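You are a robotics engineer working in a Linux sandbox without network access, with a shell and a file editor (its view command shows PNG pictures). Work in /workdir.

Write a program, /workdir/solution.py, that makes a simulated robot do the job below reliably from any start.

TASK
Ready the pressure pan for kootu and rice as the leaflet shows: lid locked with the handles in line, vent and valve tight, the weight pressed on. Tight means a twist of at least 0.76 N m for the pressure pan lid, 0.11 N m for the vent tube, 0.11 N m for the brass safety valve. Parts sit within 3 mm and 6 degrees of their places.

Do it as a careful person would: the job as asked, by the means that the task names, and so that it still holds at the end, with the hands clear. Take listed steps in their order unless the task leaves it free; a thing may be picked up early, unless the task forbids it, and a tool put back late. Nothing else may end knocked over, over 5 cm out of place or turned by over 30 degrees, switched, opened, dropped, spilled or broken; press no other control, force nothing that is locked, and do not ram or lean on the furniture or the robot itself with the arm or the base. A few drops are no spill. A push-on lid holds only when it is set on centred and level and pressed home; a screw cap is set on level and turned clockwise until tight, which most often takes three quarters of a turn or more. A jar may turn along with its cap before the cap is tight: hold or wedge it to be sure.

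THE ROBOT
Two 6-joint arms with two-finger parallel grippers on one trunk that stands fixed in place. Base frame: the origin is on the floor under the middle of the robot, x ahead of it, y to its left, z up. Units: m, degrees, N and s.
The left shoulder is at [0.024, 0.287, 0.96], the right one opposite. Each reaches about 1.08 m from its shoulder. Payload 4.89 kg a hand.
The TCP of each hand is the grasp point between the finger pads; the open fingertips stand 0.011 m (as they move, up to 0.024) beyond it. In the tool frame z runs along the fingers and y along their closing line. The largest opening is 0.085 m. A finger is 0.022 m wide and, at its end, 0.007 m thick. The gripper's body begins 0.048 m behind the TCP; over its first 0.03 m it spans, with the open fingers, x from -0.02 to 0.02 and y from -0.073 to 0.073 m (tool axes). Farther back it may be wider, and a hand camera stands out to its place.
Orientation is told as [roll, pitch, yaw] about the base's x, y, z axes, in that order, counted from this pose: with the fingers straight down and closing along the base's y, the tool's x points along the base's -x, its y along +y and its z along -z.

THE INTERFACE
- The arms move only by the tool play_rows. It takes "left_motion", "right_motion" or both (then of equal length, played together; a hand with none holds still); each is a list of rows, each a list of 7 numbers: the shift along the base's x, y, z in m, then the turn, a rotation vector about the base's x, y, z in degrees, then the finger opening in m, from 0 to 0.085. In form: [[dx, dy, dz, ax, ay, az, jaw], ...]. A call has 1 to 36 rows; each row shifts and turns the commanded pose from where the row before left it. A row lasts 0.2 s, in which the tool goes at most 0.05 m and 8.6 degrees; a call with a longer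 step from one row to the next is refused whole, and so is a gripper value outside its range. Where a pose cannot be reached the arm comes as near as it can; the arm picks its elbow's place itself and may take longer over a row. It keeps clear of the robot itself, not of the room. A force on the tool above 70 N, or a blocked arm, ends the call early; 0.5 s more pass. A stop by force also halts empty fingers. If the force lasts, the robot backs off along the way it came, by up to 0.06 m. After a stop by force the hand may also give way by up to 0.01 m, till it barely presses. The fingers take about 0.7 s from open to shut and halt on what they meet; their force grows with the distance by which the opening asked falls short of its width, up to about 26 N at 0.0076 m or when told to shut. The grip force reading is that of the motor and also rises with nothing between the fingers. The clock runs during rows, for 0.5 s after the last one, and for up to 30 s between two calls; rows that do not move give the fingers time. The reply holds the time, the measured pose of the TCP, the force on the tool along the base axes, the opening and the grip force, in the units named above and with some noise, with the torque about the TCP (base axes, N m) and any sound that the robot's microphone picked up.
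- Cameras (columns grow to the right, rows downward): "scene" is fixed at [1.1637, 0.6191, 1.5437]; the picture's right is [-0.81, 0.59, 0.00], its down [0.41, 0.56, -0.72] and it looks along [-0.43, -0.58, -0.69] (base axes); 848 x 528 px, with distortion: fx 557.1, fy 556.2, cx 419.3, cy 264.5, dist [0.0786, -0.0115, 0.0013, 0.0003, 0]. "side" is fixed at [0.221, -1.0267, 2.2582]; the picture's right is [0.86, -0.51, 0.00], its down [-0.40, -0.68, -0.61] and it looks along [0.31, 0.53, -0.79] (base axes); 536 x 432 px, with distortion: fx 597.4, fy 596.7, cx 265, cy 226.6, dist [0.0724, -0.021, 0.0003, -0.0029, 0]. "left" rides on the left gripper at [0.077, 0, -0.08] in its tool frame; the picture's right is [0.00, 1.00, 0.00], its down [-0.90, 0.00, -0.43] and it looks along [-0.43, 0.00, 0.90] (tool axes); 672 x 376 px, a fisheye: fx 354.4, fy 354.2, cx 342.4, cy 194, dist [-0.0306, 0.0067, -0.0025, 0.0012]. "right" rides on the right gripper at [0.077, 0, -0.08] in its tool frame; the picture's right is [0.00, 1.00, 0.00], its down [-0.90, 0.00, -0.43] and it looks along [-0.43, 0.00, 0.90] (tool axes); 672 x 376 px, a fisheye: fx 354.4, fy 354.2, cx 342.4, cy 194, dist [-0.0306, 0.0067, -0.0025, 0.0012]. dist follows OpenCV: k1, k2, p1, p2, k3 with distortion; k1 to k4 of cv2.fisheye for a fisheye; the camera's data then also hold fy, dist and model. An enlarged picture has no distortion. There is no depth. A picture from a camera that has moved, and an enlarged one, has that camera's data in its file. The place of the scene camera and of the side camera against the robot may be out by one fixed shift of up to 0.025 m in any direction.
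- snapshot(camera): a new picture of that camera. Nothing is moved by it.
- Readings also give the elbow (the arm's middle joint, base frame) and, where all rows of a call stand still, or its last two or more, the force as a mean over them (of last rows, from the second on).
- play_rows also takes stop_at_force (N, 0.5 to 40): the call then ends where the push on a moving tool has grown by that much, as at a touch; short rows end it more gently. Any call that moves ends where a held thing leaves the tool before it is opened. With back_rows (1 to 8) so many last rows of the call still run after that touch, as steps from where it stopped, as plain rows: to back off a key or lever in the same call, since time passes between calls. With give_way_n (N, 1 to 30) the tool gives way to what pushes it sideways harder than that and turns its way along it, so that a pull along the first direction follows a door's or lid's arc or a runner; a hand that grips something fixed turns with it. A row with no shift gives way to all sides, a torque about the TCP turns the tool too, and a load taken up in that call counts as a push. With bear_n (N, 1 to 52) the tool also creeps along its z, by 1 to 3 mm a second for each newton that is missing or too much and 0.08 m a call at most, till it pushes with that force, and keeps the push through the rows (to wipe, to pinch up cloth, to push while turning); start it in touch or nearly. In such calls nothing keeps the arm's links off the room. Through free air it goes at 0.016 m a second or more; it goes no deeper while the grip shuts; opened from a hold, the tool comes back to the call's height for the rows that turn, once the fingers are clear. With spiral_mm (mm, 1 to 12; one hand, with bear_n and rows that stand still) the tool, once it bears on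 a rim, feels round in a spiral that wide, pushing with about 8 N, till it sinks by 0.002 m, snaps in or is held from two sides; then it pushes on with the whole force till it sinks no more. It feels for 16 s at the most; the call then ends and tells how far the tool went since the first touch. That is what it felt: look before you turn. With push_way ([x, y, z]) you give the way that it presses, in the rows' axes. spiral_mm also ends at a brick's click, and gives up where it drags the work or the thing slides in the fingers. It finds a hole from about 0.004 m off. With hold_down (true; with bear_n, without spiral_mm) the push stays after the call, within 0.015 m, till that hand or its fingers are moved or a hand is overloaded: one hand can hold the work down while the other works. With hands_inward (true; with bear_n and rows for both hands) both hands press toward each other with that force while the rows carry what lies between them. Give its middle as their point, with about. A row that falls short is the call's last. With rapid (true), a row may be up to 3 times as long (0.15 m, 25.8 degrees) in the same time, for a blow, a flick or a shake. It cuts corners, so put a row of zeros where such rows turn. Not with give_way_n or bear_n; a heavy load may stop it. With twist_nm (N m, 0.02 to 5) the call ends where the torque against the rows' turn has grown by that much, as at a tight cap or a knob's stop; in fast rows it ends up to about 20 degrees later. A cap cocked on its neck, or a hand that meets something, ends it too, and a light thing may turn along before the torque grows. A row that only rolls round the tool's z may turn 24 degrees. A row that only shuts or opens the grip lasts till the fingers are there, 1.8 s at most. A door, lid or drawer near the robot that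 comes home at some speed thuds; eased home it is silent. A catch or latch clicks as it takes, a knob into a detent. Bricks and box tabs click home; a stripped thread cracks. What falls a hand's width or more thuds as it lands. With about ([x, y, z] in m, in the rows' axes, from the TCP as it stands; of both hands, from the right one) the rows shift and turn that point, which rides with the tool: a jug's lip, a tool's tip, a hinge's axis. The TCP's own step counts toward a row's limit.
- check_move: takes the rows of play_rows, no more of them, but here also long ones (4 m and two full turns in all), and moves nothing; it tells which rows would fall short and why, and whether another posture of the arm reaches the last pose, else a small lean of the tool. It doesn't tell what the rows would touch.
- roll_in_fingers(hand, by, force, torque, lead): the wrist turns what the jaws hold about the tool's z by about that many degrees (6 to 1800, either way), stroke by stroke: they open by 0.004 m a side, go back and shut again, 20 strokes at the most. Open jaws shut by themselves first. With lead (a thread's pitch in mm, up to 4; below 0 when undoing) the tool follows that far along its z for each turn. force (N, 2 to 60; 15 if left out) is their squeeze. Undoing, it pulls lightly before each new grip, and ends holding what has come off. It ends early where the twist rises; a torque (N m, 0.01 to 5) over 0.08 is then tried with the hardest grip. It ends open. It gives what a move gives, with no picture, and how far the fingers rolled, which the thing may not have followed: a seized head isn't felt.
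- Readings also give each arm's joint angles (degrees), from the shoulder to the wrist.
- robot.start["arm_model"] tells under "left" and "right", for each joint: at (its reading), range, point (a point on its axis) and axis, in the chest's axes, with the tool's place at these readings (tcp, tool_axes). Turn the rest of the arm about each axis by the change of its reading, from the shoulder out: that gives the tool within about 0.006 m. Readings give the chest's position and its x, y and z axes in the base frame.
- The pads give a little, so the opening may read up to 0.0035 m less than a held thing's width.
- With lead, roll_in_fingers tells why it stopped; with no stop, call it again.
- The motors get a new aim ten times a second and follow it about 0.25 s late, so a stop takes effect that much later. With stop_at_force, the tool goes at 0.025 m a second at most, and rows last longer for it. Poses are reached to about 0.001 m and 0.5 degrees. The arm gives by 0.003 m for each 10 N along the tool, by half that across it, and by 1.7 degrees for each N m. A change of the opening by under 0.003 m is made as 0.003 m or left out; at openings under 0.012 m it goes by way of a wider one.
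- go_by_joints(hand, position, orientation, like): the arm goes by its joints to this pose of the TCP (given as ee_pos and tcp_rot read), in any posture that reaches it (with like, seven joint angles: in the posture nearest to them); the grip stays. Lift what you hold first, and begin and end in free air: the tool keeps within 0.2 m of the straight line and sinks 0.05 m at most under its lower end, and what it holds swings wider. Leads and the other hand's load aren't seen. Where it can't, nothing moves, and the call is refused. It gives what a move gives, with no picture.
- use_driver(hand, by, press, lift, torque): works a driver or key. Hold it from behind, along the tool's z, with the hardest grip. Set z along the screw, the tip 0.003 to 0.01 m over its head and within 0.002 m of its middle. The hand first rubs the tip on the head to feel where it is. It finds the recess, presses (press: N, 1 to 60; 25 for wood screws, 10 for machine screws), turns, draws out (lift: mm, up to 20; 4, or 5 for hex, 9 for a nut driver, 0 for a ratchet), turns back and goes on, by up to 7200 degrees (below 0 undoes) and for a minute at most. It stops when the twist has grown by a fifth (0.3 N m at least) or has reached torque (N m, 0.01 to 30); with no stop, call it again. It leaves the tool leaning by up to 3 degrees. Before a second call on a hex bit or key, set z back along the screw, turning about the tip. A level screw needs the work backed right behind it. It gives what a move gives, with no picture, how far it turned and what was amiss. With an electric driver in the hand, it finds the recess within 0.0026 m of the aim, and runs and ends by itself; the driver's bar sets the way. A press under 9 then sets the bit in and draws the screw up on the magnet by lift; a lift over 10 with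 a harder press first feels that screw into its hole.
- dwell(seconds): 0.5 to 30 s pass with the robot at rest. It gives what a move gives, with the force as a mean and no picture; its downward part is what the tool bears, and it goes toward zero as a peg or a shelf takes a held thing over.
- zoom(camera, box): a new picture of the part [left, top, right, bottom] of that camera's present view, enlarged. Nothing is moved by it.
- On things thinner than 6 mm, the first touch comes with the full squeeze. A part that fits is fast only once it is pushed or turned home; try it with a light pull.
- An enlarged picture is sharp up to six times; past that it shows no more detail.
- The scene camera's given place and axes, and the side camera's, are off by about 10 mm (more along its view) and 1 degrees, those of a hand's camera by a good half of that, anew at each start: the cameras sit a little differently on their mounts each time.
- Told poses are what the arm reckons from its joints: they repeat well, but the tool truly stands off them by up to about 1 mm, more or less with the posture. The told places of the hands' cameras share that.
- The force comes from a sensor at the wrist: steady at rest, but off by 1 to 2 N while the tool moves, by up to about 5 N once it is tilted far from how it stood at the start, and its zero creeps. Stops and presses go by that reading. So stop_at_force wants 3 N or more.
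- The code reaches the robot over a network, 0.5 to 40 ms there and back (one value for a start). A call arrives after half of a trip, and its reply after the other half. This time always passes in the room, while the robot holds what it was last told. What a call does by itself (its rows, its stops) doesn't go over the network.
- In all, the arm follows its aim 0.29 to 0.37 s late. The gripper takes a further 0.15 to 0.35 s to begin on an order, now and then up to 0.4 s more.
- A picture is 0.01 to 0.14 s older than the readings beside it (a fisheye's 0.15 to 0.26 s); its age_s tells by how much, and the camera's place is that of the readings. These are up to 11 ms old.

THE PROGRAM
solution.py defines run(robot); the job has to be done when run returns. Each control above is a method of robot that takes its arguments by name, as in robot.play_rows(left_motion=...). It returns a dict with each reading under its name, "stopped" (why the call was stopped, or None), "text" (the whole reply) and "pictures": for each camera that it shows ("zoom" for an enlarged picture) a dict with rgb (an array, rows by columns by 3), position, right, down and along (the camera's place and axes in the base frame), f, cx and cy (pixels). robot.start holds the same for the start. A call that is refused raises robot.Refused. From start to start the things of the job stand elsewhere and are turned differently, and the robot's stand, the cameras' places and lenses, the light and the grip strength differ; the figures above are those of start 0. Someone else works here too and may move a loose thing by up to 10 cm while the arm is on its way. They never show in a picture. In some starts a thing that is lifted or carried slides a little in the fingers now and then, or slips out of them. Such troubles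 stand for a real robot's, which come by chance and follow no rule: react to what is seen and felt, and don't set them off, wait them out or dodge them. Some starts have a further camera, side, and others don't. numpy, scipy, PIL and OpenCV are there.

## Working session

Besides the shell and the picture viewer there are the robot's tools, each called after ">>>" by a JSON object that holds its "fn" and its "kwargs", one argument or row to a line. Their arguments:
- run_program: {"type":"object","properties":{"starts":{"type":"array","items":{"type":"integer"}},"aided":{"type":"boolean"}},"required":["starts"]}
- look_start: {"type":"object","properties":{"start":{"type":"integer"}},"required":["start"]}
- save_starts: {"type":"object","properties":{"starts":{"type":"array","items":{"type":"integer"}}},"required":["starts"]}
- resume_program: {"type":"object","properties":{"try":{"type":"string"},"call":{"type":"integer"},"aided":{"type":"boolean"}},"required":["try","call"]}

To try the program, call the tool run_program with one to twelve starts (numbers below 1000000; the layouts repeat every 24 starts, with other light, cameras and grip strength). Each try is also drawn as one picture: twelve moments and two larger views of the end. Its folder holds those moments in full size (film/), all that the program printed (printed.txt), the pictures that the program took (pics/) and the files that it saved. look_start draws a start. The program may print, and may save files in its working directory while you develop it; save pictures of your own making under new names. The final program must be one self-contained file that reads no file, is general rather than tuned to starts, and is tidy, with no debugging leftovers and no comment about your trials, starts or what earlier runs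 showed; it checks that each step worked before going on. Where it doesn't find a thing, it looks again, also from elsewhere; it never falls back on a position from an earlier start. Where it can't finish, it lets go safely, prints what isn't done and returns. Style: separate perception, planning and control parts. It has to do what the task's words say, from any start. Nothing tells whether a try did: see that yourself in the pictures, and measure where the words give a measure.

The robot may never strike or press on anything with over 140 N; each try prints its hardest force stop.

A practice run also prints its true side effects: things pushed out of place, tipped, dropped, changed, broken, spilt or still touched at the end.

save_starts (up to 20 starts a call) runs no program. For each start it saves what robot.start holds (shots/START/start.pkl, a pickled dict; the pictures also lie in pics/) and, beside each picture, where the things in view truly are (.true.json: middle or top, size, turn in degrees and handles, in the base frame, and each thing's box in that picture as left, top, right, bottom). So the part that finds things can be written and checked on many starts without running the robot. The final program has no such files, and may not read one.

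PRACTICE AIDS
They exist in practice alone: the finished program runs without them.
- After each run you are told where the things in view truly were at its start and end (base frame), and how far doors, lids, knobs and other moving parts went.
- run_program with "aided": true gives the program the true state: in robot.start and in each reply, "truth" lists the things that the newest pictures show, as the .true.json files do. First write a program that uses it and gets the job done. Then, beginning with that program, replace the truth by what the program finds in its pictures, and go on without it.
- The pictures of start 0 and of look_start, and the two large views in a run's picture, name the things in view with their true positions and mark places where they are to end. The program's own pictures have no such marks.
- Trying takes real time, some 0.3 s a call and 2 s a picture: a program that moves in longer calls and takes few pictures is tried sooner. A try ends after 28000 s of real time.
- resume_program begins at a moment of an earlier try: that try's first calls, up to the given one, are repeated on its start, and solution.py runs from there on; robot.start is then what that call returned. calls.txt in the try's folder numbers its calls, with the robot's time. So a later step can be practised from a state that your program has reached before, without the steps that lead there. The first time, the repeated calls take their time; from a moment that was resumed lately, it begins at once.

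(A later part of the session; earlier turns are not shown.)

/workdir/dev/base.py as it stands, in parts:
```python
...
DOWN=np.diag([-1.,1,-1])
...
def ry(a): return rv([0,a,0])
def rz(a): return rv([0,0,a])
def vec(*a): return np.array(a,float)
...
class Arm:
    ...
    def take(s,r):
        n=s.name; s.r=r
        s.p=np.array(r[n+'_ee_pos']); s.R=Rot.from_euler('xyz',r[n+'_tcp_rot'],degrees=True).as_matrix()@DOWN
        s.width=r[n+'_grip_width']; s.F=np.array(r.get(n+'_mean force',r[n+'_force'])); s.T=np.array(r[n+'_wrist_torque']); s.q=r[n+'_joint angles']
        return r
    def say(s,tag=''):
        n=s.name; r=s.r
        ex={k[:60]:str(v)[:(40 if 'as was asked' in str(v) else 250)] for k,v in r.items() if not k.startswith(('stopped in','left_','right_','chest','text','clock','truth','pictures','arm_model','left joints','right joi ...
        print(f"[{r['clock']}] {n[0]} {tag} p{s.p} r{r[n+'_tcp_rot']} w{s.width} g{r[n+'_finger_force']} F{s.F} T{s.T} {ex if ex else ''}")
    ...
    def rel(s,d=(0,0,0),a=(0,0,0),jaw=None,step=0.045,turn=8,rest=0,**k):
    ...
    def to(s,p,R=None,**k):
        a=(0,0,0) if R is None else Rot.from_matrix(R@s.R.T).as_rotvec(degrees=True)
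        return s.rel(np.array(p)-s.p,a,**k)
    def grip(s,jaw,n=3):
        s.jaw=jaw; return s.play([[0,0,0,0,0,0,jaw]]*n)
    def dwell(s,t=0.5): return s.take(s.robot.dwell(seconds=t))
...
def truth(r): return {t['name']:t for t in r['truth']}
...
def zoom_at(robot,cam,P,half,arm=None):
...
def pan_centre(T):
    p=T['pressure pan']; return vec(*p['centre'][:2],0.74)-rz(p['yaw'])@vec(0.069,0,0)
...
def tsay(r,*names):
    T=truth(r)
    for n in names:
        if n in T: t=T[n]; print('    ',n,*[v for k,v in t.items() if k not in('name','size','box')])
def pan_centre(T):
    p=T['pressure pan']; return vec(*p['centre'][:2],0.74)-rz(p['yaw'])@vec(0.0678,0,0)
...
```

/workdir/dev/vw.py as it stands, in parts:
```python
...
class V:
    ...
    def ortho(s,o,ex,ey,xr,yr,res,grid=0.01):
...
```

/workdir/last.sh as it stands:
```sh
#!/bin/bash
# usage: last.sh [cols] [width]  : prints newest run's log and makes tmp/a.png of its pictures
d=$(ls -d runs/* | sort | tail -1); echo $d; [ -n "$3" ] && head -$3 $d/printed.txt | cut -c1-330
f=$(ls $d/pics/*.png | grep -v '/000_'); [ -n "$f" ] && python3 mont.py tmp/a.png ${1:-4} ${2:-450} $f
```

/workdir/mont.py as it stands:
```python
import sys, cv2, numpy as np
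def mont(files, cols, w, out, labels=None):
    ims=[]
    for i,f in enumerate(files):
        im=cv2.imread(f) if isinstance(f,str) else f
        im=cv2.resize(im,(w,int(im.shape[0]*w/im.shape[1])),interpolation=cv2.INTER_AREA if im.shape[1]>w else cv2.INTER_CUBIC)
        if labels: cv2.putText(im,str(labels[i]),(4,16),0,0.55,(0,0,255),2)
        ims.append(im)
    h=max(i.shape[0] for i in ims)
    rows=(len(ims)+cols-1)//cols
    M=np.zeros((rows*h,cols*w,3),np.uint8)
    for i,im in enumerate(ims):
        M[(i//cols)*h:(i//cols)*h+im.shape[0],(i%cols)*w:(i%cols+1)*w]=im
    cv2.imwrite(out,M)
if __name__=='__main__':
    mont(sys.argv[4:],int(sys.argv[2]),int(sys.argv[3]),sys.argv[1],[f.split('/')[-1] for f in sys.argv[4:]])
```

```bash
cd /workdir; ./last.sh 4 450 10
```

```text
runs/007_start5
[9.2] l touch p[0.7969 0.4068 0.7997] r[-0.1, 0.1, 0.0] w0.0666 g0.3 F[ 0.1 -0.8  0.6] T[0.11 0.02 0.  ] {'stopped': 'stopped in row 14 (left hand): the force'}
[11.6] l grip p[0.797  0.4065 0.802 ] r[-0.1, 0.0, 0.0] w0.0582 g38.1 F[ 0.11 -0.17  0.91] T[0.38 0.   0.2 ] 
     pressure pan lid [0.797, 0.317, 0.769] -90.0 0 [0.744, 0.794]
[14.4] l lift p[0.7966 0.4071 0.9411] r[0.0, -0.1, 0.0] w0.0582 g38.3 F[-0.21 -0.12 -4.56] T[ 0.32 -0.07 -0.01] 
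     pressure pan lid [0.797, 0.318, 0.908] -90.0 0 [0.883, 0.933]
     pressure pan lid [0.762, -0.037, 0.893] -151.0 0 [0.867, 0.919]
[ 0.8184 -0.0057  0.867 ] [ 0.8188 -0.0072  0.74  ]
[24.2] l down p[0.8416 0.0057 0.9038] r[-0.1, 0.1, -61.2] w0.0582 g38.8 F[-1.9  0.2 -0.4] T[ 0.15  0.09 -0.12] {'stopped': 'stopped in row 15 (left hand): the force'}
     pressure pan lid [0.763, -0.037, 0.87] -151.0 0 [0.845, 0.895]
[25.7] l press p[0.8415 0.0058 0.9038] r[-0.1, 0.0, -61.1] w0.0582 g38.5 F[4.21 0.06 1.96] T[ 0.11  0.03 -0.01] 
```

View /workdir/tmp/a.png

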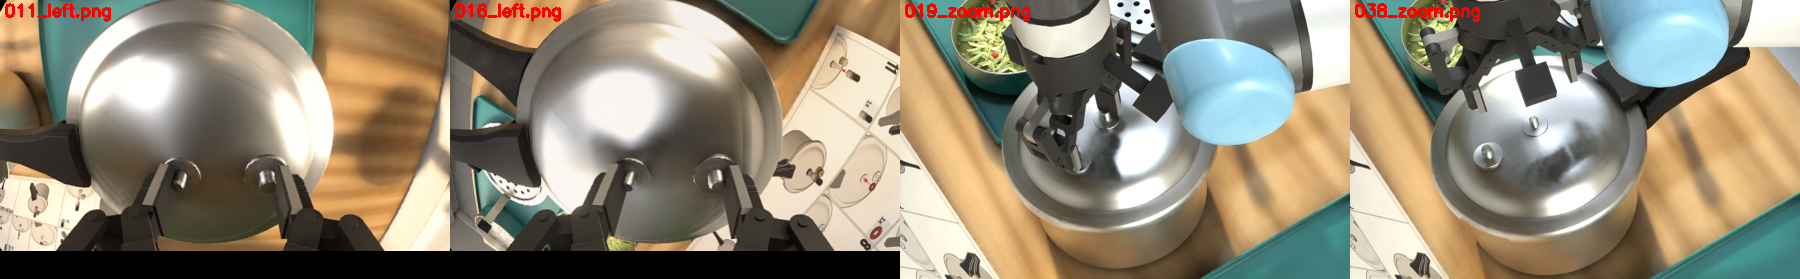

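```bash
cd /workdir; sed -n 12,20p runs/007_start5/calls.txt
cat > dev/x5.py <<'E'
def run(robot):
    T=truth(robot.start); L=Arm(robot,'left'); R=Arm(robot,'right')
    P=pan_centre(T); N='pressure pan lid'; y=T[N]['yaw']; tsay(L.r,N)
    L.grip(0.075); L.rel([0,0,0.04])
    Rm=rz(y+180)@DOWN; g=P+rz(y)@vec(0.094,0,0.105+0.038)
    L.to(g+vec(0,0,0.05),Rm); L.to(g,Rm,step=0.01,jaw=0.06); L.grip(0); L.say('grip')
    for k,a in enumerate([4,4,4,3,2,2,1,1,1,1,1,1,1,1,1,1]):
        ab=P-L.p; ab[2]=0
        L.rel([0,0,0],[0,0,-a],turn=2,rest=3,about=list(ab),bear_n=20)
        T=truth(L.r); print(L.r['left_tcp_rot'][2],L.p[2],L.F,'tq %.2f'%(L.T+np.cross(L.p-P,L.F))[2],L.width,T[N]['yaw'],T[N]['foot_top_z'],T['pressure pan']['yaw'],L.r['stopped'],[k for k in L.r if 'ound' in k or 'hear' in k])
    L.say(); tsay(L.r,N)
    L.grip(0.075); L.rel([0,0,0.05]);  tsay(L.r,N,'pressure pan')
E
cat dev/base.py dev/x5.py > solution.py
```

```text
12 24.2 s play_rows
13 24.3 s snapshot
14 25.7 s play_rows
15 25.7 s zoom
16 27.5 s play_rows
17 29.4 s play_rows
18 31.2 s play_rows
19 33.0 s play_rows
20 34.6 s play_rows
```

>>> {"fn": "resume_program", "kwargs": {
  "try": "007_start5",
  "call": 17,
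  "aided": true
}}

```text
start 5: the program ran to its end; ended at 66 s after 23 calls; force stops 0; side effects: none; picture: runs/008_start5/film.png
truly, at the start (base frame, m): pressure pan middle [0.751, -0.006, 0.796], turned 179.0 degrees; lifting trivet middle [0.653, -0.215, 0.794], turned -90.0 degrees; rice pan middle [0.643, -0.413, 0.766], turned -90.0 degrees; cabbage pan middle [0.826, -0.233, 0.766], turned -90.0 degrees; flat pan cover middle [0.816, -0.413, 0.755], turned -90.0 degrees; red washer middle [0.637, 0.455, 0.754], turned -90.0 degrees; black washer middle [0.637, 0.315, 0.754], turned -90.0 degrees; pressure pan lid middle [0.797, 0.316, 0.769], turned -90.0 degrees; vent tube middle [0.637, 0.385, 0.765], turned -90.0 degrees; brass safety valve middle [0.637, 0.245, 0.752], turned -90.0 degrees; small whistle weight middle [0.637, 0.175, 0.767], turned -90.0 degrees; teal tray middle [0.747, 0.315, 0.748], turned -90.0 degrees; teal tray middle [0.731, -0.313, 0.746], turned -90.0 degrees
truly, at the end (base frame, m): pressure pan middle [0.752, 0.002, 0.796], turned 172.0 degrees; lifting trivet middle [0.653, -0.215, 0.794], turned -90.0 degrees; rice pan middle [0.643, -0.413, 0.766], turned -90.0 degrees; cabbage pan middle [0.826, -0.233, 0.766], turned -90.0 degrees; flat pan cover middle [0.816, -0.413, 0.755], turned -90.0 degrees; red washer middle [0.637, 0.455, 0.754], turned -90.0 degrees; black washer middle [0.637, 0.315, 0.754], turned -90.0 degrees; pressure pan lid middle [0.754, 0.003, 0.87], turned 172.0 degrees; vent tube middle [0.637, 0.385, 0.765], turned -90.0 degrees; brass safety valve middle [0.637, 0.245, 0.752], turned -90.0 degrees; small whistle weight middle [0.637, 0.175, 0.767], turned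 -90.0 degrees; leaflet middle [1.064, -0.015, 0.873], turned -86.0 degrees; teal tray middle [0.747, 0.315, 0.748], turned -90.0 degrees; teal tray middle [0.731, -0.313, 0.746], turned -90.0 degrees
     pressure pan lid [0.758, -0.027, 0.87] -161.0 0 [0.845, 0.895]
[39.4] l grip p[ 0.7318 -0.0367  0.8829] r[0.0, 0.3, 18.9] w0.0499 g38.5 F[ 0.27 -0.34  0.38] T[ 0.34  0.21 -0.01] 
15.4 0.8823 [-3.48 -1.49 19.24] tq 0.28 0.0499 -163.0 [0.845, 0.895] 179.0 None []
11.6 0.8821 [-2.4  -2.34 19.58] tq 0.47 0.0499 -167.0 [0.845, 0.895] 179.0 None []
7.7 0.882 [-3.02 -3.33 19.86] tq 0.53 0.0499 -171.0 [0.845, 0.895] 179.0 None []
4.5 0.8817 [-4.47 -4.99 20.26] tq 0.79 0.0499 -174.0 [0.845, 0.895] 179.0 None []
2.6 0.8815 [-2.3  -4.51 20.14] tq 0.66 0.0499 -176.0 [0.845, 0.895] 179.0 None []
0.2 0.8817 [-2.23 -5.05 19.55] tq 0.71 0.0499 -178.0 [0.845, 0.895] 179.0 None []
-0.4 0.8817 [-3.5  -5.5  20.18] tq 0.79 0.0499 -179.0 [0.845, 0.895] 179.0 None []
-1.8 0.8815 [-2.   -6.05 19.95] tq 0.79 0.0499 180.0 [0.845, 0.894] 179.0 None []
-2.6 0.8815 [-2.95 -4.8  20.28] tq 0.80 0.0499 179.0 [0.845, 0.894] 179.0 None []
-3.6 0.8813 [-3.2  -6.09 20.6 ] tq 0.89 0.0499 178.0 [0.845, 0.894] 178.0 None []
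-4.5 0.8813 [-4.18 -6.27 19.55] tq 0.72 0.0499 177.0 [0.845, 0.894] 177.0 None []
-5.4 0.8817 [-5.28 -6.39 20.14] tq 0.91 0.0499 176.0 [0.845, 0.894] 177.0 None []
-6.5 0.8812 [-6.09 -6.3  20.26] tq 1.03 0.0499 175.0 [0.845, 0.894] 175.0 None []
-7.5 0.8812 [-5.8  -4.99 19.99] tq 0.48 0.0499 174.0 [0.845, 0.894] 174.0 None []
-8.9 0.8812 [-6.4  -6.68 19.5 ] tq 0.80 0.0499 172.0 [0.845, 0.894] 173.0 None []
-9.7 0.8815 [-6.17 -5.46 19.7 ] tq 0.57 0.0499 172.0 [0.845, 0.894] 172.0 None []
[62.8] l  p[0.7263 0.0071 0.8815] r[0.0, -0.2, -9.7] w0.0499 g38.7 F[-6.17 -5.46 19.7 ] T[-0.13 -0.12 -0.03] 
     pressure pan lid [0.754, 0.003, 0.87] 172.0 0 [0.845, 0.894]
     pressure pan lid [0.754, 0.003, 0.87] 172.0 0 [0.845, 0.894]
     pressure pan [0.752, 0.002, 0.796] 172.0 0 [0.74, 0.852]
```

```bash
cd /workdir; cat > dev/x5.py <<'E'
def run(robot):
    T=truth(robot.start); L=Arm(robot,'left'); R=Arm(robot,'right')
    P=pan_centre(T); N='pressure pan lid'; y=T[N]['yaw']; tsay(L.r,N)
    L.grip(0.075); L.rel([0,0,0.04])
    Rm=rz(-1)@ry(-70)@DOWN; g=P+rz(179)@vec(0.207,0,0.087)-Rm[:,2]*0.023
    R.to([0.45,-0.1,1.0],rz(-1)@ry(-45)@DOWN); R.to(g-Rm[:,2]*0.05,Rm,jaw=0.05); R.to(g,Rm,step=0.01); R.grip(0); R.say('hold')
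    Rm=rz(y+180)@DOWN; g=P+rz(y)@vec(0.094,0,0.105+0.038)
    L.to(g+vec(0,0,0.05),Rm); L.to(g,Rm,step=0.01,jaw=0.06); L.dwell(); F0=L.F; L.grip(0); L.say('grip')
    for k,a in enumerate([6,6,3,2,2,1,1,1,1,1,1,1,1,1,1]):
        ab=P-L.p; ab[2]=0
        L.rel([0,0,0],[0,0,-a],turn=2,rest=3,about=list(ab))
        tq=[]
        for i in range(3): L.dwell(); tq.append((L.T+np.cross(L.p-P,L.F-F0))[2])
        T=truth(L.r); print(L.r['left_tcp_rot'][2],L.F,np.round(tq,2),T[N]['yaw'],T[N]['centre'][1],T['pressure pan']['yaw'],T['pressure pan']['centre'][1],[k for k in L.r if 'ound' in k or 'hear' in k])
        if np.mean(tq)>1.8: break
    zoom_at(robot,'scene',P+vec(-.15,0,.12),0.2); zoom_at(robot,'scene',P+vec(-.2,0,.1),0.05); robot.snapshot(camera='left'); robot.snapshot(camera='right')
    L.grip(0.075); L.rel([0,0,0.05]); R.grip(0.05); R.rel(-R.R[:,2]*0.05); R.to([0.45,-0.35,1.05],DOWN);  tsay(L.r,N,'pressure pan')
E
cat dev/base.py dev/x5.py > solution.py
```

```text
(no output)
```

>>> {"fn": "resume_program", "kwargs": {
  "try": "007_start5",
  "call": 17,
  "aided": true
}}

```text
start 5: the program ran to its end; ended at 108 s after 64 calls; force stops 0; side effects: none; picture: runs/009_start5/film.png
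truly, at the start (base frame, m): pressure pan middle [0.751, -0.006, 0.796], turned 179.0 degrees; lifting trivet middle [0.653, -0.215, 0.794], turned -90.0 degrees; rice pan middle [0.643, -0.413, 0.766], turned -90.0 degrees; cabbage pan middle [0.826, -0.233, 0.766], turned -90.0 degrees; flat pan cover middle [0.816, -0.413, 0.755], turned -90.0 degrees; red washer middle [0.637, 0.455, 0.754], turned -90.0 degrees; black washer middle [0.637, 0.315, 0.754], turned -90.0 degrees; pressure pan lid middle [0.797, 0.316, 0.769], turned -90.0 degrees; vent tube middle [0.637, 0.385, 0.765], turned -90.0 degrees; brass safety valve middle [0.637, 0.245, 0.752], turned -90.0 degrees; small whistle weight middle [0.637, 0.175, 0.767], turned -90.0 degrees; teal tray middle [0.747, 0.315, 0.748], turned -90.0 degrees; teal tray middle [0.731, -0.313, 0.746], turned -90.0 degrees
truly, at the end (base frame, m): pressure pan middle [0.752, -0.003, 0.796], turned 179.0 degrees; lifting trivet middle [0.653, -0.215, 0.794], turned -90.0 degrees; rice pan middle [0.643, -0.413, 0.766], turned -90.0 degrees; cabbage pan middle [0.826, -0.233, 0.766], turned -90.0 degrees; flat pan cover middle [0.816, -0.413, 0.755], turned -90.0 degrees; red washer middle [0.637, 0.455, 0.754], turned -90.0 degrees; black washer middle [0.637, 0.315, 0.754], turned -90.0 degrees; pressure pan lid middle [0.755, -0.002, 0.87], turned 179.0 degrees; vent tube middle [0.637, 0.385, 0.765], turned -90.0 degrees; brass safety valve middle [0.637, 0.245, 0.752], turned -90.0 degrees; small whistle weight middle [0.637, 0.175, 0.767], turned -90.0 degrees; leaflet middle [1.064, -0.015, 0.873], turned -86.0 degrees; teal tray middle [0.747, 0.315, 0.748], turned -90.0 degrees; teal tray middle [0.731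, -0.313, 0.746], turned -90.0 degrees
     pressure pan lid [0.758, -0.027, 0.87] -161.0 0 [0.845, 0.895]
[39.6] r hold p[ 0.5923 -0.0021  0.835 ] r[0.2, -70.2, -1.1] w0.0317 g39.2 F[-0.27  0.29  0.62] T[-0.3   0.04  0.09] 
[47.7] l grip p[ 0.7323 -0.0363  0.8831] r[0.0, 0.0, 18.7] w0.0499 g38.6 F[0.42 0.53 0.11] T[-0.29 -0.11 -0.09] 
13.1 [-0.21 -0.57 -0.09] [0.16 0.1  0.33] -166.0 -0.022 179.0 -0.005 []
7.1 [ 0.78 -3.1   0.3 ] [0.43 0.55 0.58] -172.0 -0.015 179.0 -0.004 []
4.3 [-0.73 -3.59  0.8 ] [0.48 0.48 0.58] -175.0 -0.011 179.0 -0.004 []
2.2 [-0.24 -4.05 -0.22] [0.8  0.71 0.51] -177.0 -0.008 179.0 -0.004 []
0.4 [ 0.91 -1.6   0.38] [0.36 0.38 0.17] -178.0 -0.006 179.0 -0.004 []
-0.7 [ 0.11 -2.5   0.36] [0.44 0.26 0.66] -180.0 -0.005 179.0 -0.003 []
-1.8 [ 1.04 -1.69 -2.95] [0.55 0.51 0.58] 179.0 -0.004 179.0 -0.003 []
-2.7 [-0.67 -3.27 -3.99] [0.52 0.73 0.73] 179.0 -0.003 179.0 -0.003 []
-2.9 [-0.58 -6.5  -4.49] [1.38 1.39 1.37] 178.0 -0.002 179.0 -0.003 []
-3.2 [-0.45 -7.47 -4.74] [1.75 1.7  1.73] 178.0 -0.002 179.0 -0.003 []
-3.6 [ -0.35 -12.27  -4.28] [2.69 2.62 2.67] 178.0 -0.001 179.0 -0.002 []
     pressure pan lid [0.755, -0.002, 0.87] 179.0 0 [0.845, 0.894]
     pressure pan [0.752, -0.003, 0.796] 179.0 0 [0.74, 0.852]
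```

```bash
cd /workdir; ./last.sh 4 450; tail -2 runs/009*/calls.txt
```

```text
runs/009_start5
80 105.2 s play_rows
81 107.9 s play_rows
```

View /workdir/tmp/a.png

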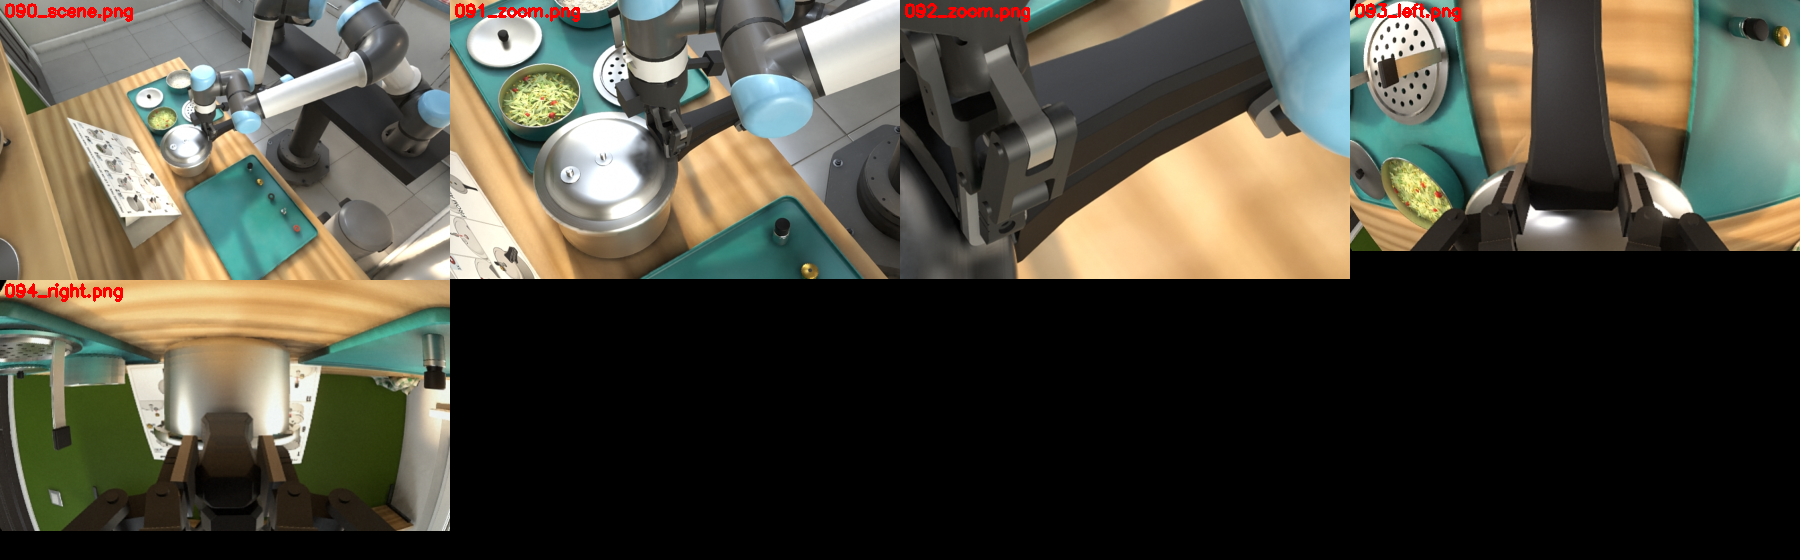

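```bash
cd /workdir
cat >> dev/base.py <<'E'
def tip(w): return 0.0238-(0.0572-np.sqrt(0.0575**2-(w/2-0.0057)**2))
E
cat > dev/x6.py <<'E'
def run(robot):
    L=Arm(robot,'left'); R=Arm(robot,'right')
    P=vec(0.8196,-0.0037,0.845)
    def pick(N,y,ztip,w,yaw=0):
        g=vec(0.6365,y,ztip+tip(w)); Rm=rz(yaw)@DOWN
        L.to(vec(g[0],g[1],0.98),Rm,jaw=w+0.014); L.to(g+vec(0,0,0.05),Rm); L.to(g,Rm,step=0.01); L.to(g,Rm); L.grip(0); L.rel([0,0,0.2],step=0.02,rest=3); print(N,L.width,L.F); tsay(L.r,N)
    def put(N,Q,z,f=5,yaw=0):
        Rm=rz(yaw)@DOWN; h=vec(Q[0],Q[1],z)
        L.to(h+vec(0,0,0.03),Rm); L.to(h,Rm,step=0.01); L.to(h,Rm); zoom_at(robot,'left',L.p-vec(0,0,0.028),0.026,L)
        L.rel([0,0,-0.035],step=0.002,stop_at_force=f); print(' down',L.p,L.F); tsay(L.r,N)
    pick('red washer',0.4553,0.7505,0.022); put('red washer',P,0.895+0.028); L.grip(0.034); L.rel([0,0,0.06]); tsay(L.r,'red washer')
    N='vent tube'; pick(N,0.3853,0.746,0.017); put(N,P,0.895+0.031,yaw=120)
    for k in range(7):
        L.rel([0,0,0],[0,0,-40],turn=10,rest=3,bear_n=5); t=truth(L.r)[N]; print(L.r['left_tcp_rot'][2],L.q[6],L.p[2],L.F,L.T[2],L.width,t['yaw'],t['foot_top_z'],L.r['stopped'])
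    L.grip(0.028); 
    L.take(robot.roll_in_fingers(hand='left',by=1000,force=30,torque=0.2,lead=1.25)); L.say('roll'); tsay(L.r,N,'pressure pan','pressure pan lid'); L.jaw=0.03
    L.rel([0,0,0.06])
    Q=P+rz(179)@vec(-0.05,0,0)
    pick('black washer',0.3154,0.7505,0.026); put('black washer',Q,0.895+0.028); L.grip(0.038); L.rel([0,0,0.06]); tsay(L.r,'black washer')
    N='brass safety valve'; pick(N,0.2454,0.7465,0.025); put(N,Q,0.895+0.031)
    L.take(robot.roll_in_fingers(hand='left',by=1500,force=30,torque=0.2,lead=1.5)); L.say('roll'); tsay(L.r,N,'pressure pan'); L.jaw=0.036
    L.rel([0,0,0.06])
    N='small whistle weight'; pick(N,0.1754,0.774,0.023); put(N,P,0.925+0.03+0.028)
    for f in (5,10,15,20,30):
        L.rel(rest=5,bear_n=f); L.say(f); tsay(L.r,N)
    L.grip(0.04); L.rel([0,0,0.05]); zoom_at(robot,'left',P+vec(0.02,0,0.05),0.06,L); L.rel([-0.1,0.1,0.0]);  zoom_at(robot,'scene',P+vec(0.02,0,0.05),0.06)
E
cat dev/base.py dev/x6.py > solution.py
```

```text
(no output)
```

>>> {"fn": "resume_program", "kwargs": {
  "try": "009_start5",
  "call": 81,
  "aided": true
}}

```text
start 5: the program ran to its end; ended at 345 s after 83 calls; force stops 0; side effects: none; picture: runs/010_start5/film.png
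truly, at the start (base frame, m): pressure pan middle [0.751, -0.006, 0.796], turned 179.0 degrees; lifting trivet middle [0.653, -0.215, 0.794], turned -90.0 degrees; rice pan middle [0.643, -0.413, 0.766], turned -90.0 degrees; cabbage pan middle [0.826, -0.233, 0.766], turned -90.0 degrees; flat pan cover middle [0.816, -0.413, 0.755], turned -90.0 degrees; red washer middle [0.637, 0.455, 0.754], turned -90.0 degrees; black washer middle [0.637, 0.315, 0.754], turned -90.0 degrees; pressure pan lid middle [0.797, 0.316, 0.769], turned -90.0 degrees; vent tube middle [0.637, 0.385, 0.765], turned -90.0 degrees; brass safety valve middle [0.637, 0.245, 0.752], turned -90.0 degrees; small whistle weight middle [0.637, 0.175, 0.767], turned -90.0 degrees; teal tray middle [0.747, 0.315, 0.748], turned -90.0 degrees; teal tray middle [0.731, -0.313, 0.746], turned -90.0 degrees
truly, at the end (base frame, m): pressure pan middle [0.754, 0.001, 0.796], turned 173.0 degrees; lifting trivet middle [0.653, -0.215, 0.794], turned -90.0 degrees; rice pan middle [0.643, -0.413, 0.766], turned -90.0 degrees; cabbage pan middle [0.826, -0.233, 0.766], turned -90.0 degrees; flat pan cover middle [0.816, -0.413, 0.755], turned -90.0 degrees; red washer middle [0.821, -0.006, 0.884], turned -99.0 degrees; black washer middle [0.86, 0.01, 0.881], turned 172.0 degrees; pressure pan lid middle [0.757, 0.002, 0.87], turned 173.0 degrees; vent tube middle [0.821, -0.007, 0.906], turned -54.0 degrees; brass safety valve middle [0.861, 0.011, 0.89], turned -53.0 degrees; small whistle weight middle [0.821, -0.007, 0.93], turned -74.0 degrees; teal tray middle [0.747, 0.315, 0.748], turned -90.0 degrees; leaflet middle [1.064, -0.015, 0.873], turned -86.0 degrees; teal tray middle [0.731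, -0.313, 0.746], turned -90.0 degrees
89 151.0 [0.889, 0.931] None
-159.8 -139.5 0.9145 [-1.29  0.38  4.4 ] 0.03 0.0189 111.0 [0.888, 0.93] None
[237.9] l roll p[ 0.8195 -0.0038  0.911 ] r[-0.1, -0.5, -81.3] w0.0282 g0.0 F[-0.17  0.12 -0.19] T[-0.02 -0.01  0.  ] {'stopped': 'the twist at the wrist rose to the torque asked for', 'fingers rolled': '857.0', 'strokes': '7'}
     vent tube [0.82, -0.005, 0.906] -54.0 0 [0.885, 0.927]
     pressure pan [0.754, 0.002, 0.796] 174.0 0 [0.74, 0.852]
     pressure pan lid [0.756, 0.002, 0.87] 173.0 0 [0.845, 0.894]
black washer 0.0259 [0.03 0.43 0.28]
     black washer [0.636, 0.315, 0.954] -90.0 0 [0.953, 0.955]
 down [0.8594 0.0061 0.9174] [ 0.6 -0.2  1. ]
     black washer [0.859, 0.006, 0.897] -89.0 0 [0.896, 0.898]
     black washer [0.861, 0.005, 0.883] -91.0 6 [0.88, 0.886]
brass safety valve 0.025 [ 0.19  0.14 -0.34]
     brass safety valve [0.636, 0.245, 0.952] -90.0 0 [0.944, 0.96]
 down [0.8572 0.0065 0.9175] [0.4 0.  0.6]
     brass safety valve [0.857, 0.007, 0.899] -89.0 1 [0.891, 0.907]
[313.2] l roll p[0.8567 0.0084 0.9229] r[-0.1, -0.6, 9.8] w0.0 g31.1 F[ 0.98 -0.15  1.07] T[-0.01  0.1   0.02] {'stopped': 'the grip shut on nothing', 'fingers rolled': '350.0', 'strokes': '3'}
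     brass safety valve [0.86, 0.01, 0.89] -53.0 2 [0.882, 0.899]
     pressure pan [0.754, 0.001, 0.796] 173.0 0 [0.74, 0.852]
small whistle weight 0.0221 [ 0.07  0.53 -0.12]
     small whistle weight [0.637, 0.175, 0.967] -90.0 0 [0.944, 0.99]
 down [ 0.8197 -0.0032  0.9808] [ 0.3 -0.2  0.9]
     small whistle weight [0.82, -0.003, 0.95] -90.0 0 [0.927, 0.973]
[332.5] l 5 p[ 0.8196 -0.0031  0.9807] r[-0.1, -0.2, -0.3] w0.0221 g38.1 F[ 0.74 -0.17  4.03] T[0.04 0.11 0.01] 
     small whistle weight [0.82, -0.003, 0.95] -91.0 0 [0.927, 0.973]
[334.4] l 10 p[ 0.8195 -0.003   0.9807] r[-0.2, -0.3, -0.3] w0.0221 g38.8 F[ 0.69 -0.02  8.69] T[0.02 0.09 0.02] 
     small whistle weight [0.82, -0.003, 0.95] -91.0 0 [0.927, 0.973]
[336.2] l 15 p[ 0.8196 -0.0029  0.9806] r[-0.1, -0.2, -0.3] w0.0221 g39.0 F[ 0.19  0.44 13.73] T[0.08 0.2  0.  ] 
     small whistle weight [0.82, -0.003, 0.95] -91.0 0 [0.927, 0.973]
[338.0] l 20 p[ 0.8195 -0.0029  0.9803] r[-0.2, -0.6, -0.2] w0.0221 g38.7 F[-0.83  1.54 18.39] T[0.08 0.05 0.02] 
     small whistle weight [0.82, -0.003, 0.95] -90.0 0 [0.927, 0.973]
[339.8] l 30 p[ 0.8198 -0.0026  0.9788] r[-0.5, -0.7, -0.2] w0.0221 g38.4 F[-0.39  3.13 26.45] T[-0.01  0.07  0.02] 
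     small whistle weight [0.82, -0.003, 0.95] -91.0 1 [0.927, 0.973]
```

```bash
cd /workdir; ./last.sh 5 380 24
```

```text
runs/010_start5
red washer 0.0221 [-0.4  -0.27  0.53]
     red washer [0.637, 0.455, 0.955] -90.0 0 [0.954, 0.956]
 down [ 0.8192 -0.0038  0.9144] [-0.5  0.2  0.5]
     red washer [0.82, -0.004, 0.894] -90.0 1 [0.893, 0.895]
     red washer [0.819, -0.003, 0.884] -91.0 0 [0.883, 0.885]
vent tube 0.0189 [ 0.1   0.11 -0.27]
     vent tube [0.637, 0.386, 0.965] -90.0 0 [0.944, 0.987]
 down [ 0.819  -0.0037  0.9198] [-0.6  0.1  0.2]
     vent tube [0.82, -0.004, 0.915] 29.0 0 [0.894, 0.936]
80.0 100.3 0.9197 [-4.42  1.32  4.83] 0.01 0.0189 -10.0 [0.894, 0.936] None
40.0 60.3 0.915 [-0.67  0.55  3.59] 0.03 0.0189 -50.0 [0.889, 0.931] None
0.1 20.5 0.9149 [-0.68  0.26  4.54] 0.03 0.0189 -90.0 [0.889, 0.931] None
-40.0 -19.7 0.9147 [-0.93  0.91  4.46] 0.02 0.0189 -129.0 [0.889, 0.931] None
-79.8 -59.5 0.9146 [-1.31  0.52  4.4 ] 0.03 0.0189 -169.0 [0.889, 0.931] None
-120.0 -99.7 0.9146 [-1.52  0.22  4.83] 0.03 0.0189 151.0 [0.889, 0.931] None
-159.8 -139.5 0.9145 [-1.29  0.38  4.4 ] 0.03 0.0189 111.0 [0.888, 0.93] None
[237.9] l roll p[ 0.8195 -0.0038  0.911 ] r[-0.1, -0.5, -81.3] w0.0282 g0.0 F[-0.17  0.12 -0.19] T[-0.02 -0.01  0.  ] {'stopped': 'the twist at the wrist rose to the torque asked for', 'fingers rolled': '857.0', 'strokes': '7'}
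     vent tube [0.82, -0.005, 0.906] -54.0 0 [0.885, 0.927]
     pressure pan [0.754, 0.002, 0.796] 174.0 0 [0.74, 0.852]
     pressure pan lid [0.756, 0.002, 0.87] 173.0 0 [0.845, 0.894]
black washer 0.0259 [0.03 0.43 0.28]
     black washer [0.636, 0.315, 0.954] -90.0 0 [0.953, 0.955]
 down [0.8594 0.0061 0.9174] [ 0.6 -0.2  1. ]
     black washer [0.859, 0.006, 0.897] -89.0 0 [0.896, 0.898]
```

View /workdir/tmp/a.png

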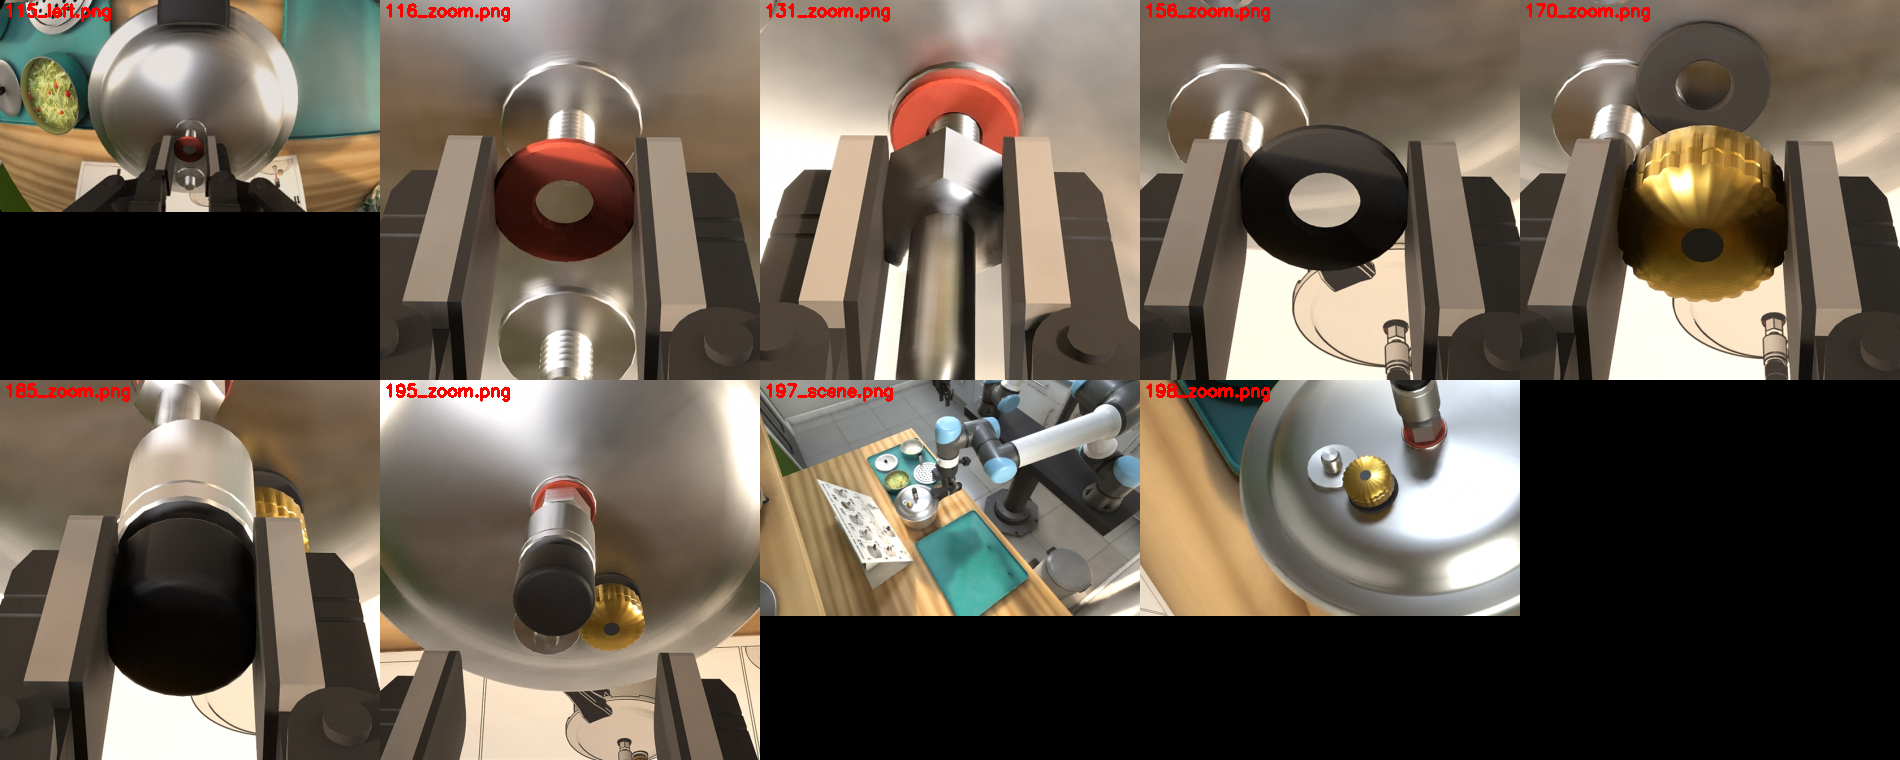

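```bash
cd /workdir
cd dev; python3 - <<'E'
from vw import *
L=pickle.load(open('../runs/004_start5/log.pkl','rb')); dR=np.load('calR.npy'); ez=vec(0,0,1)
def side(i,c,xr,zr,res=0.00015):
    v=V(L[i][4],dR); d=c-v.p; d[2]=0; d/=np.linalg.norm(d); return v.ortho(c,np.cross(d,ez),ez,xr,zr,res,0.005)
a=side(7,vec(0.8162,-0.4132,0.744),(-0.075,0.015),(-0.02,0.055))
b=side(8,vec(0.8262,-0.2332,0.744),(0.04,0.075),(-0.02,0.055))
c=side(5,vec(0.6532,-0.2152,0.744),(-0.085,-0.04),(-0.02,0.055))
d=V(L[0][4],dR).ortho(vec(0.6532,-0.2152,0.7503),vec(0,1,0),vec(-1,0,0),(-0.02,0.02),(0.01,0.085),0.00015,0.005)
h=min(x.shape[0] for x in (a,b,c,d))
cv2.imwrite('../tmp/a.png',np.hstack([x[:h] for x in (a,b,c,d)]))
E
```

```text
(no output)
```

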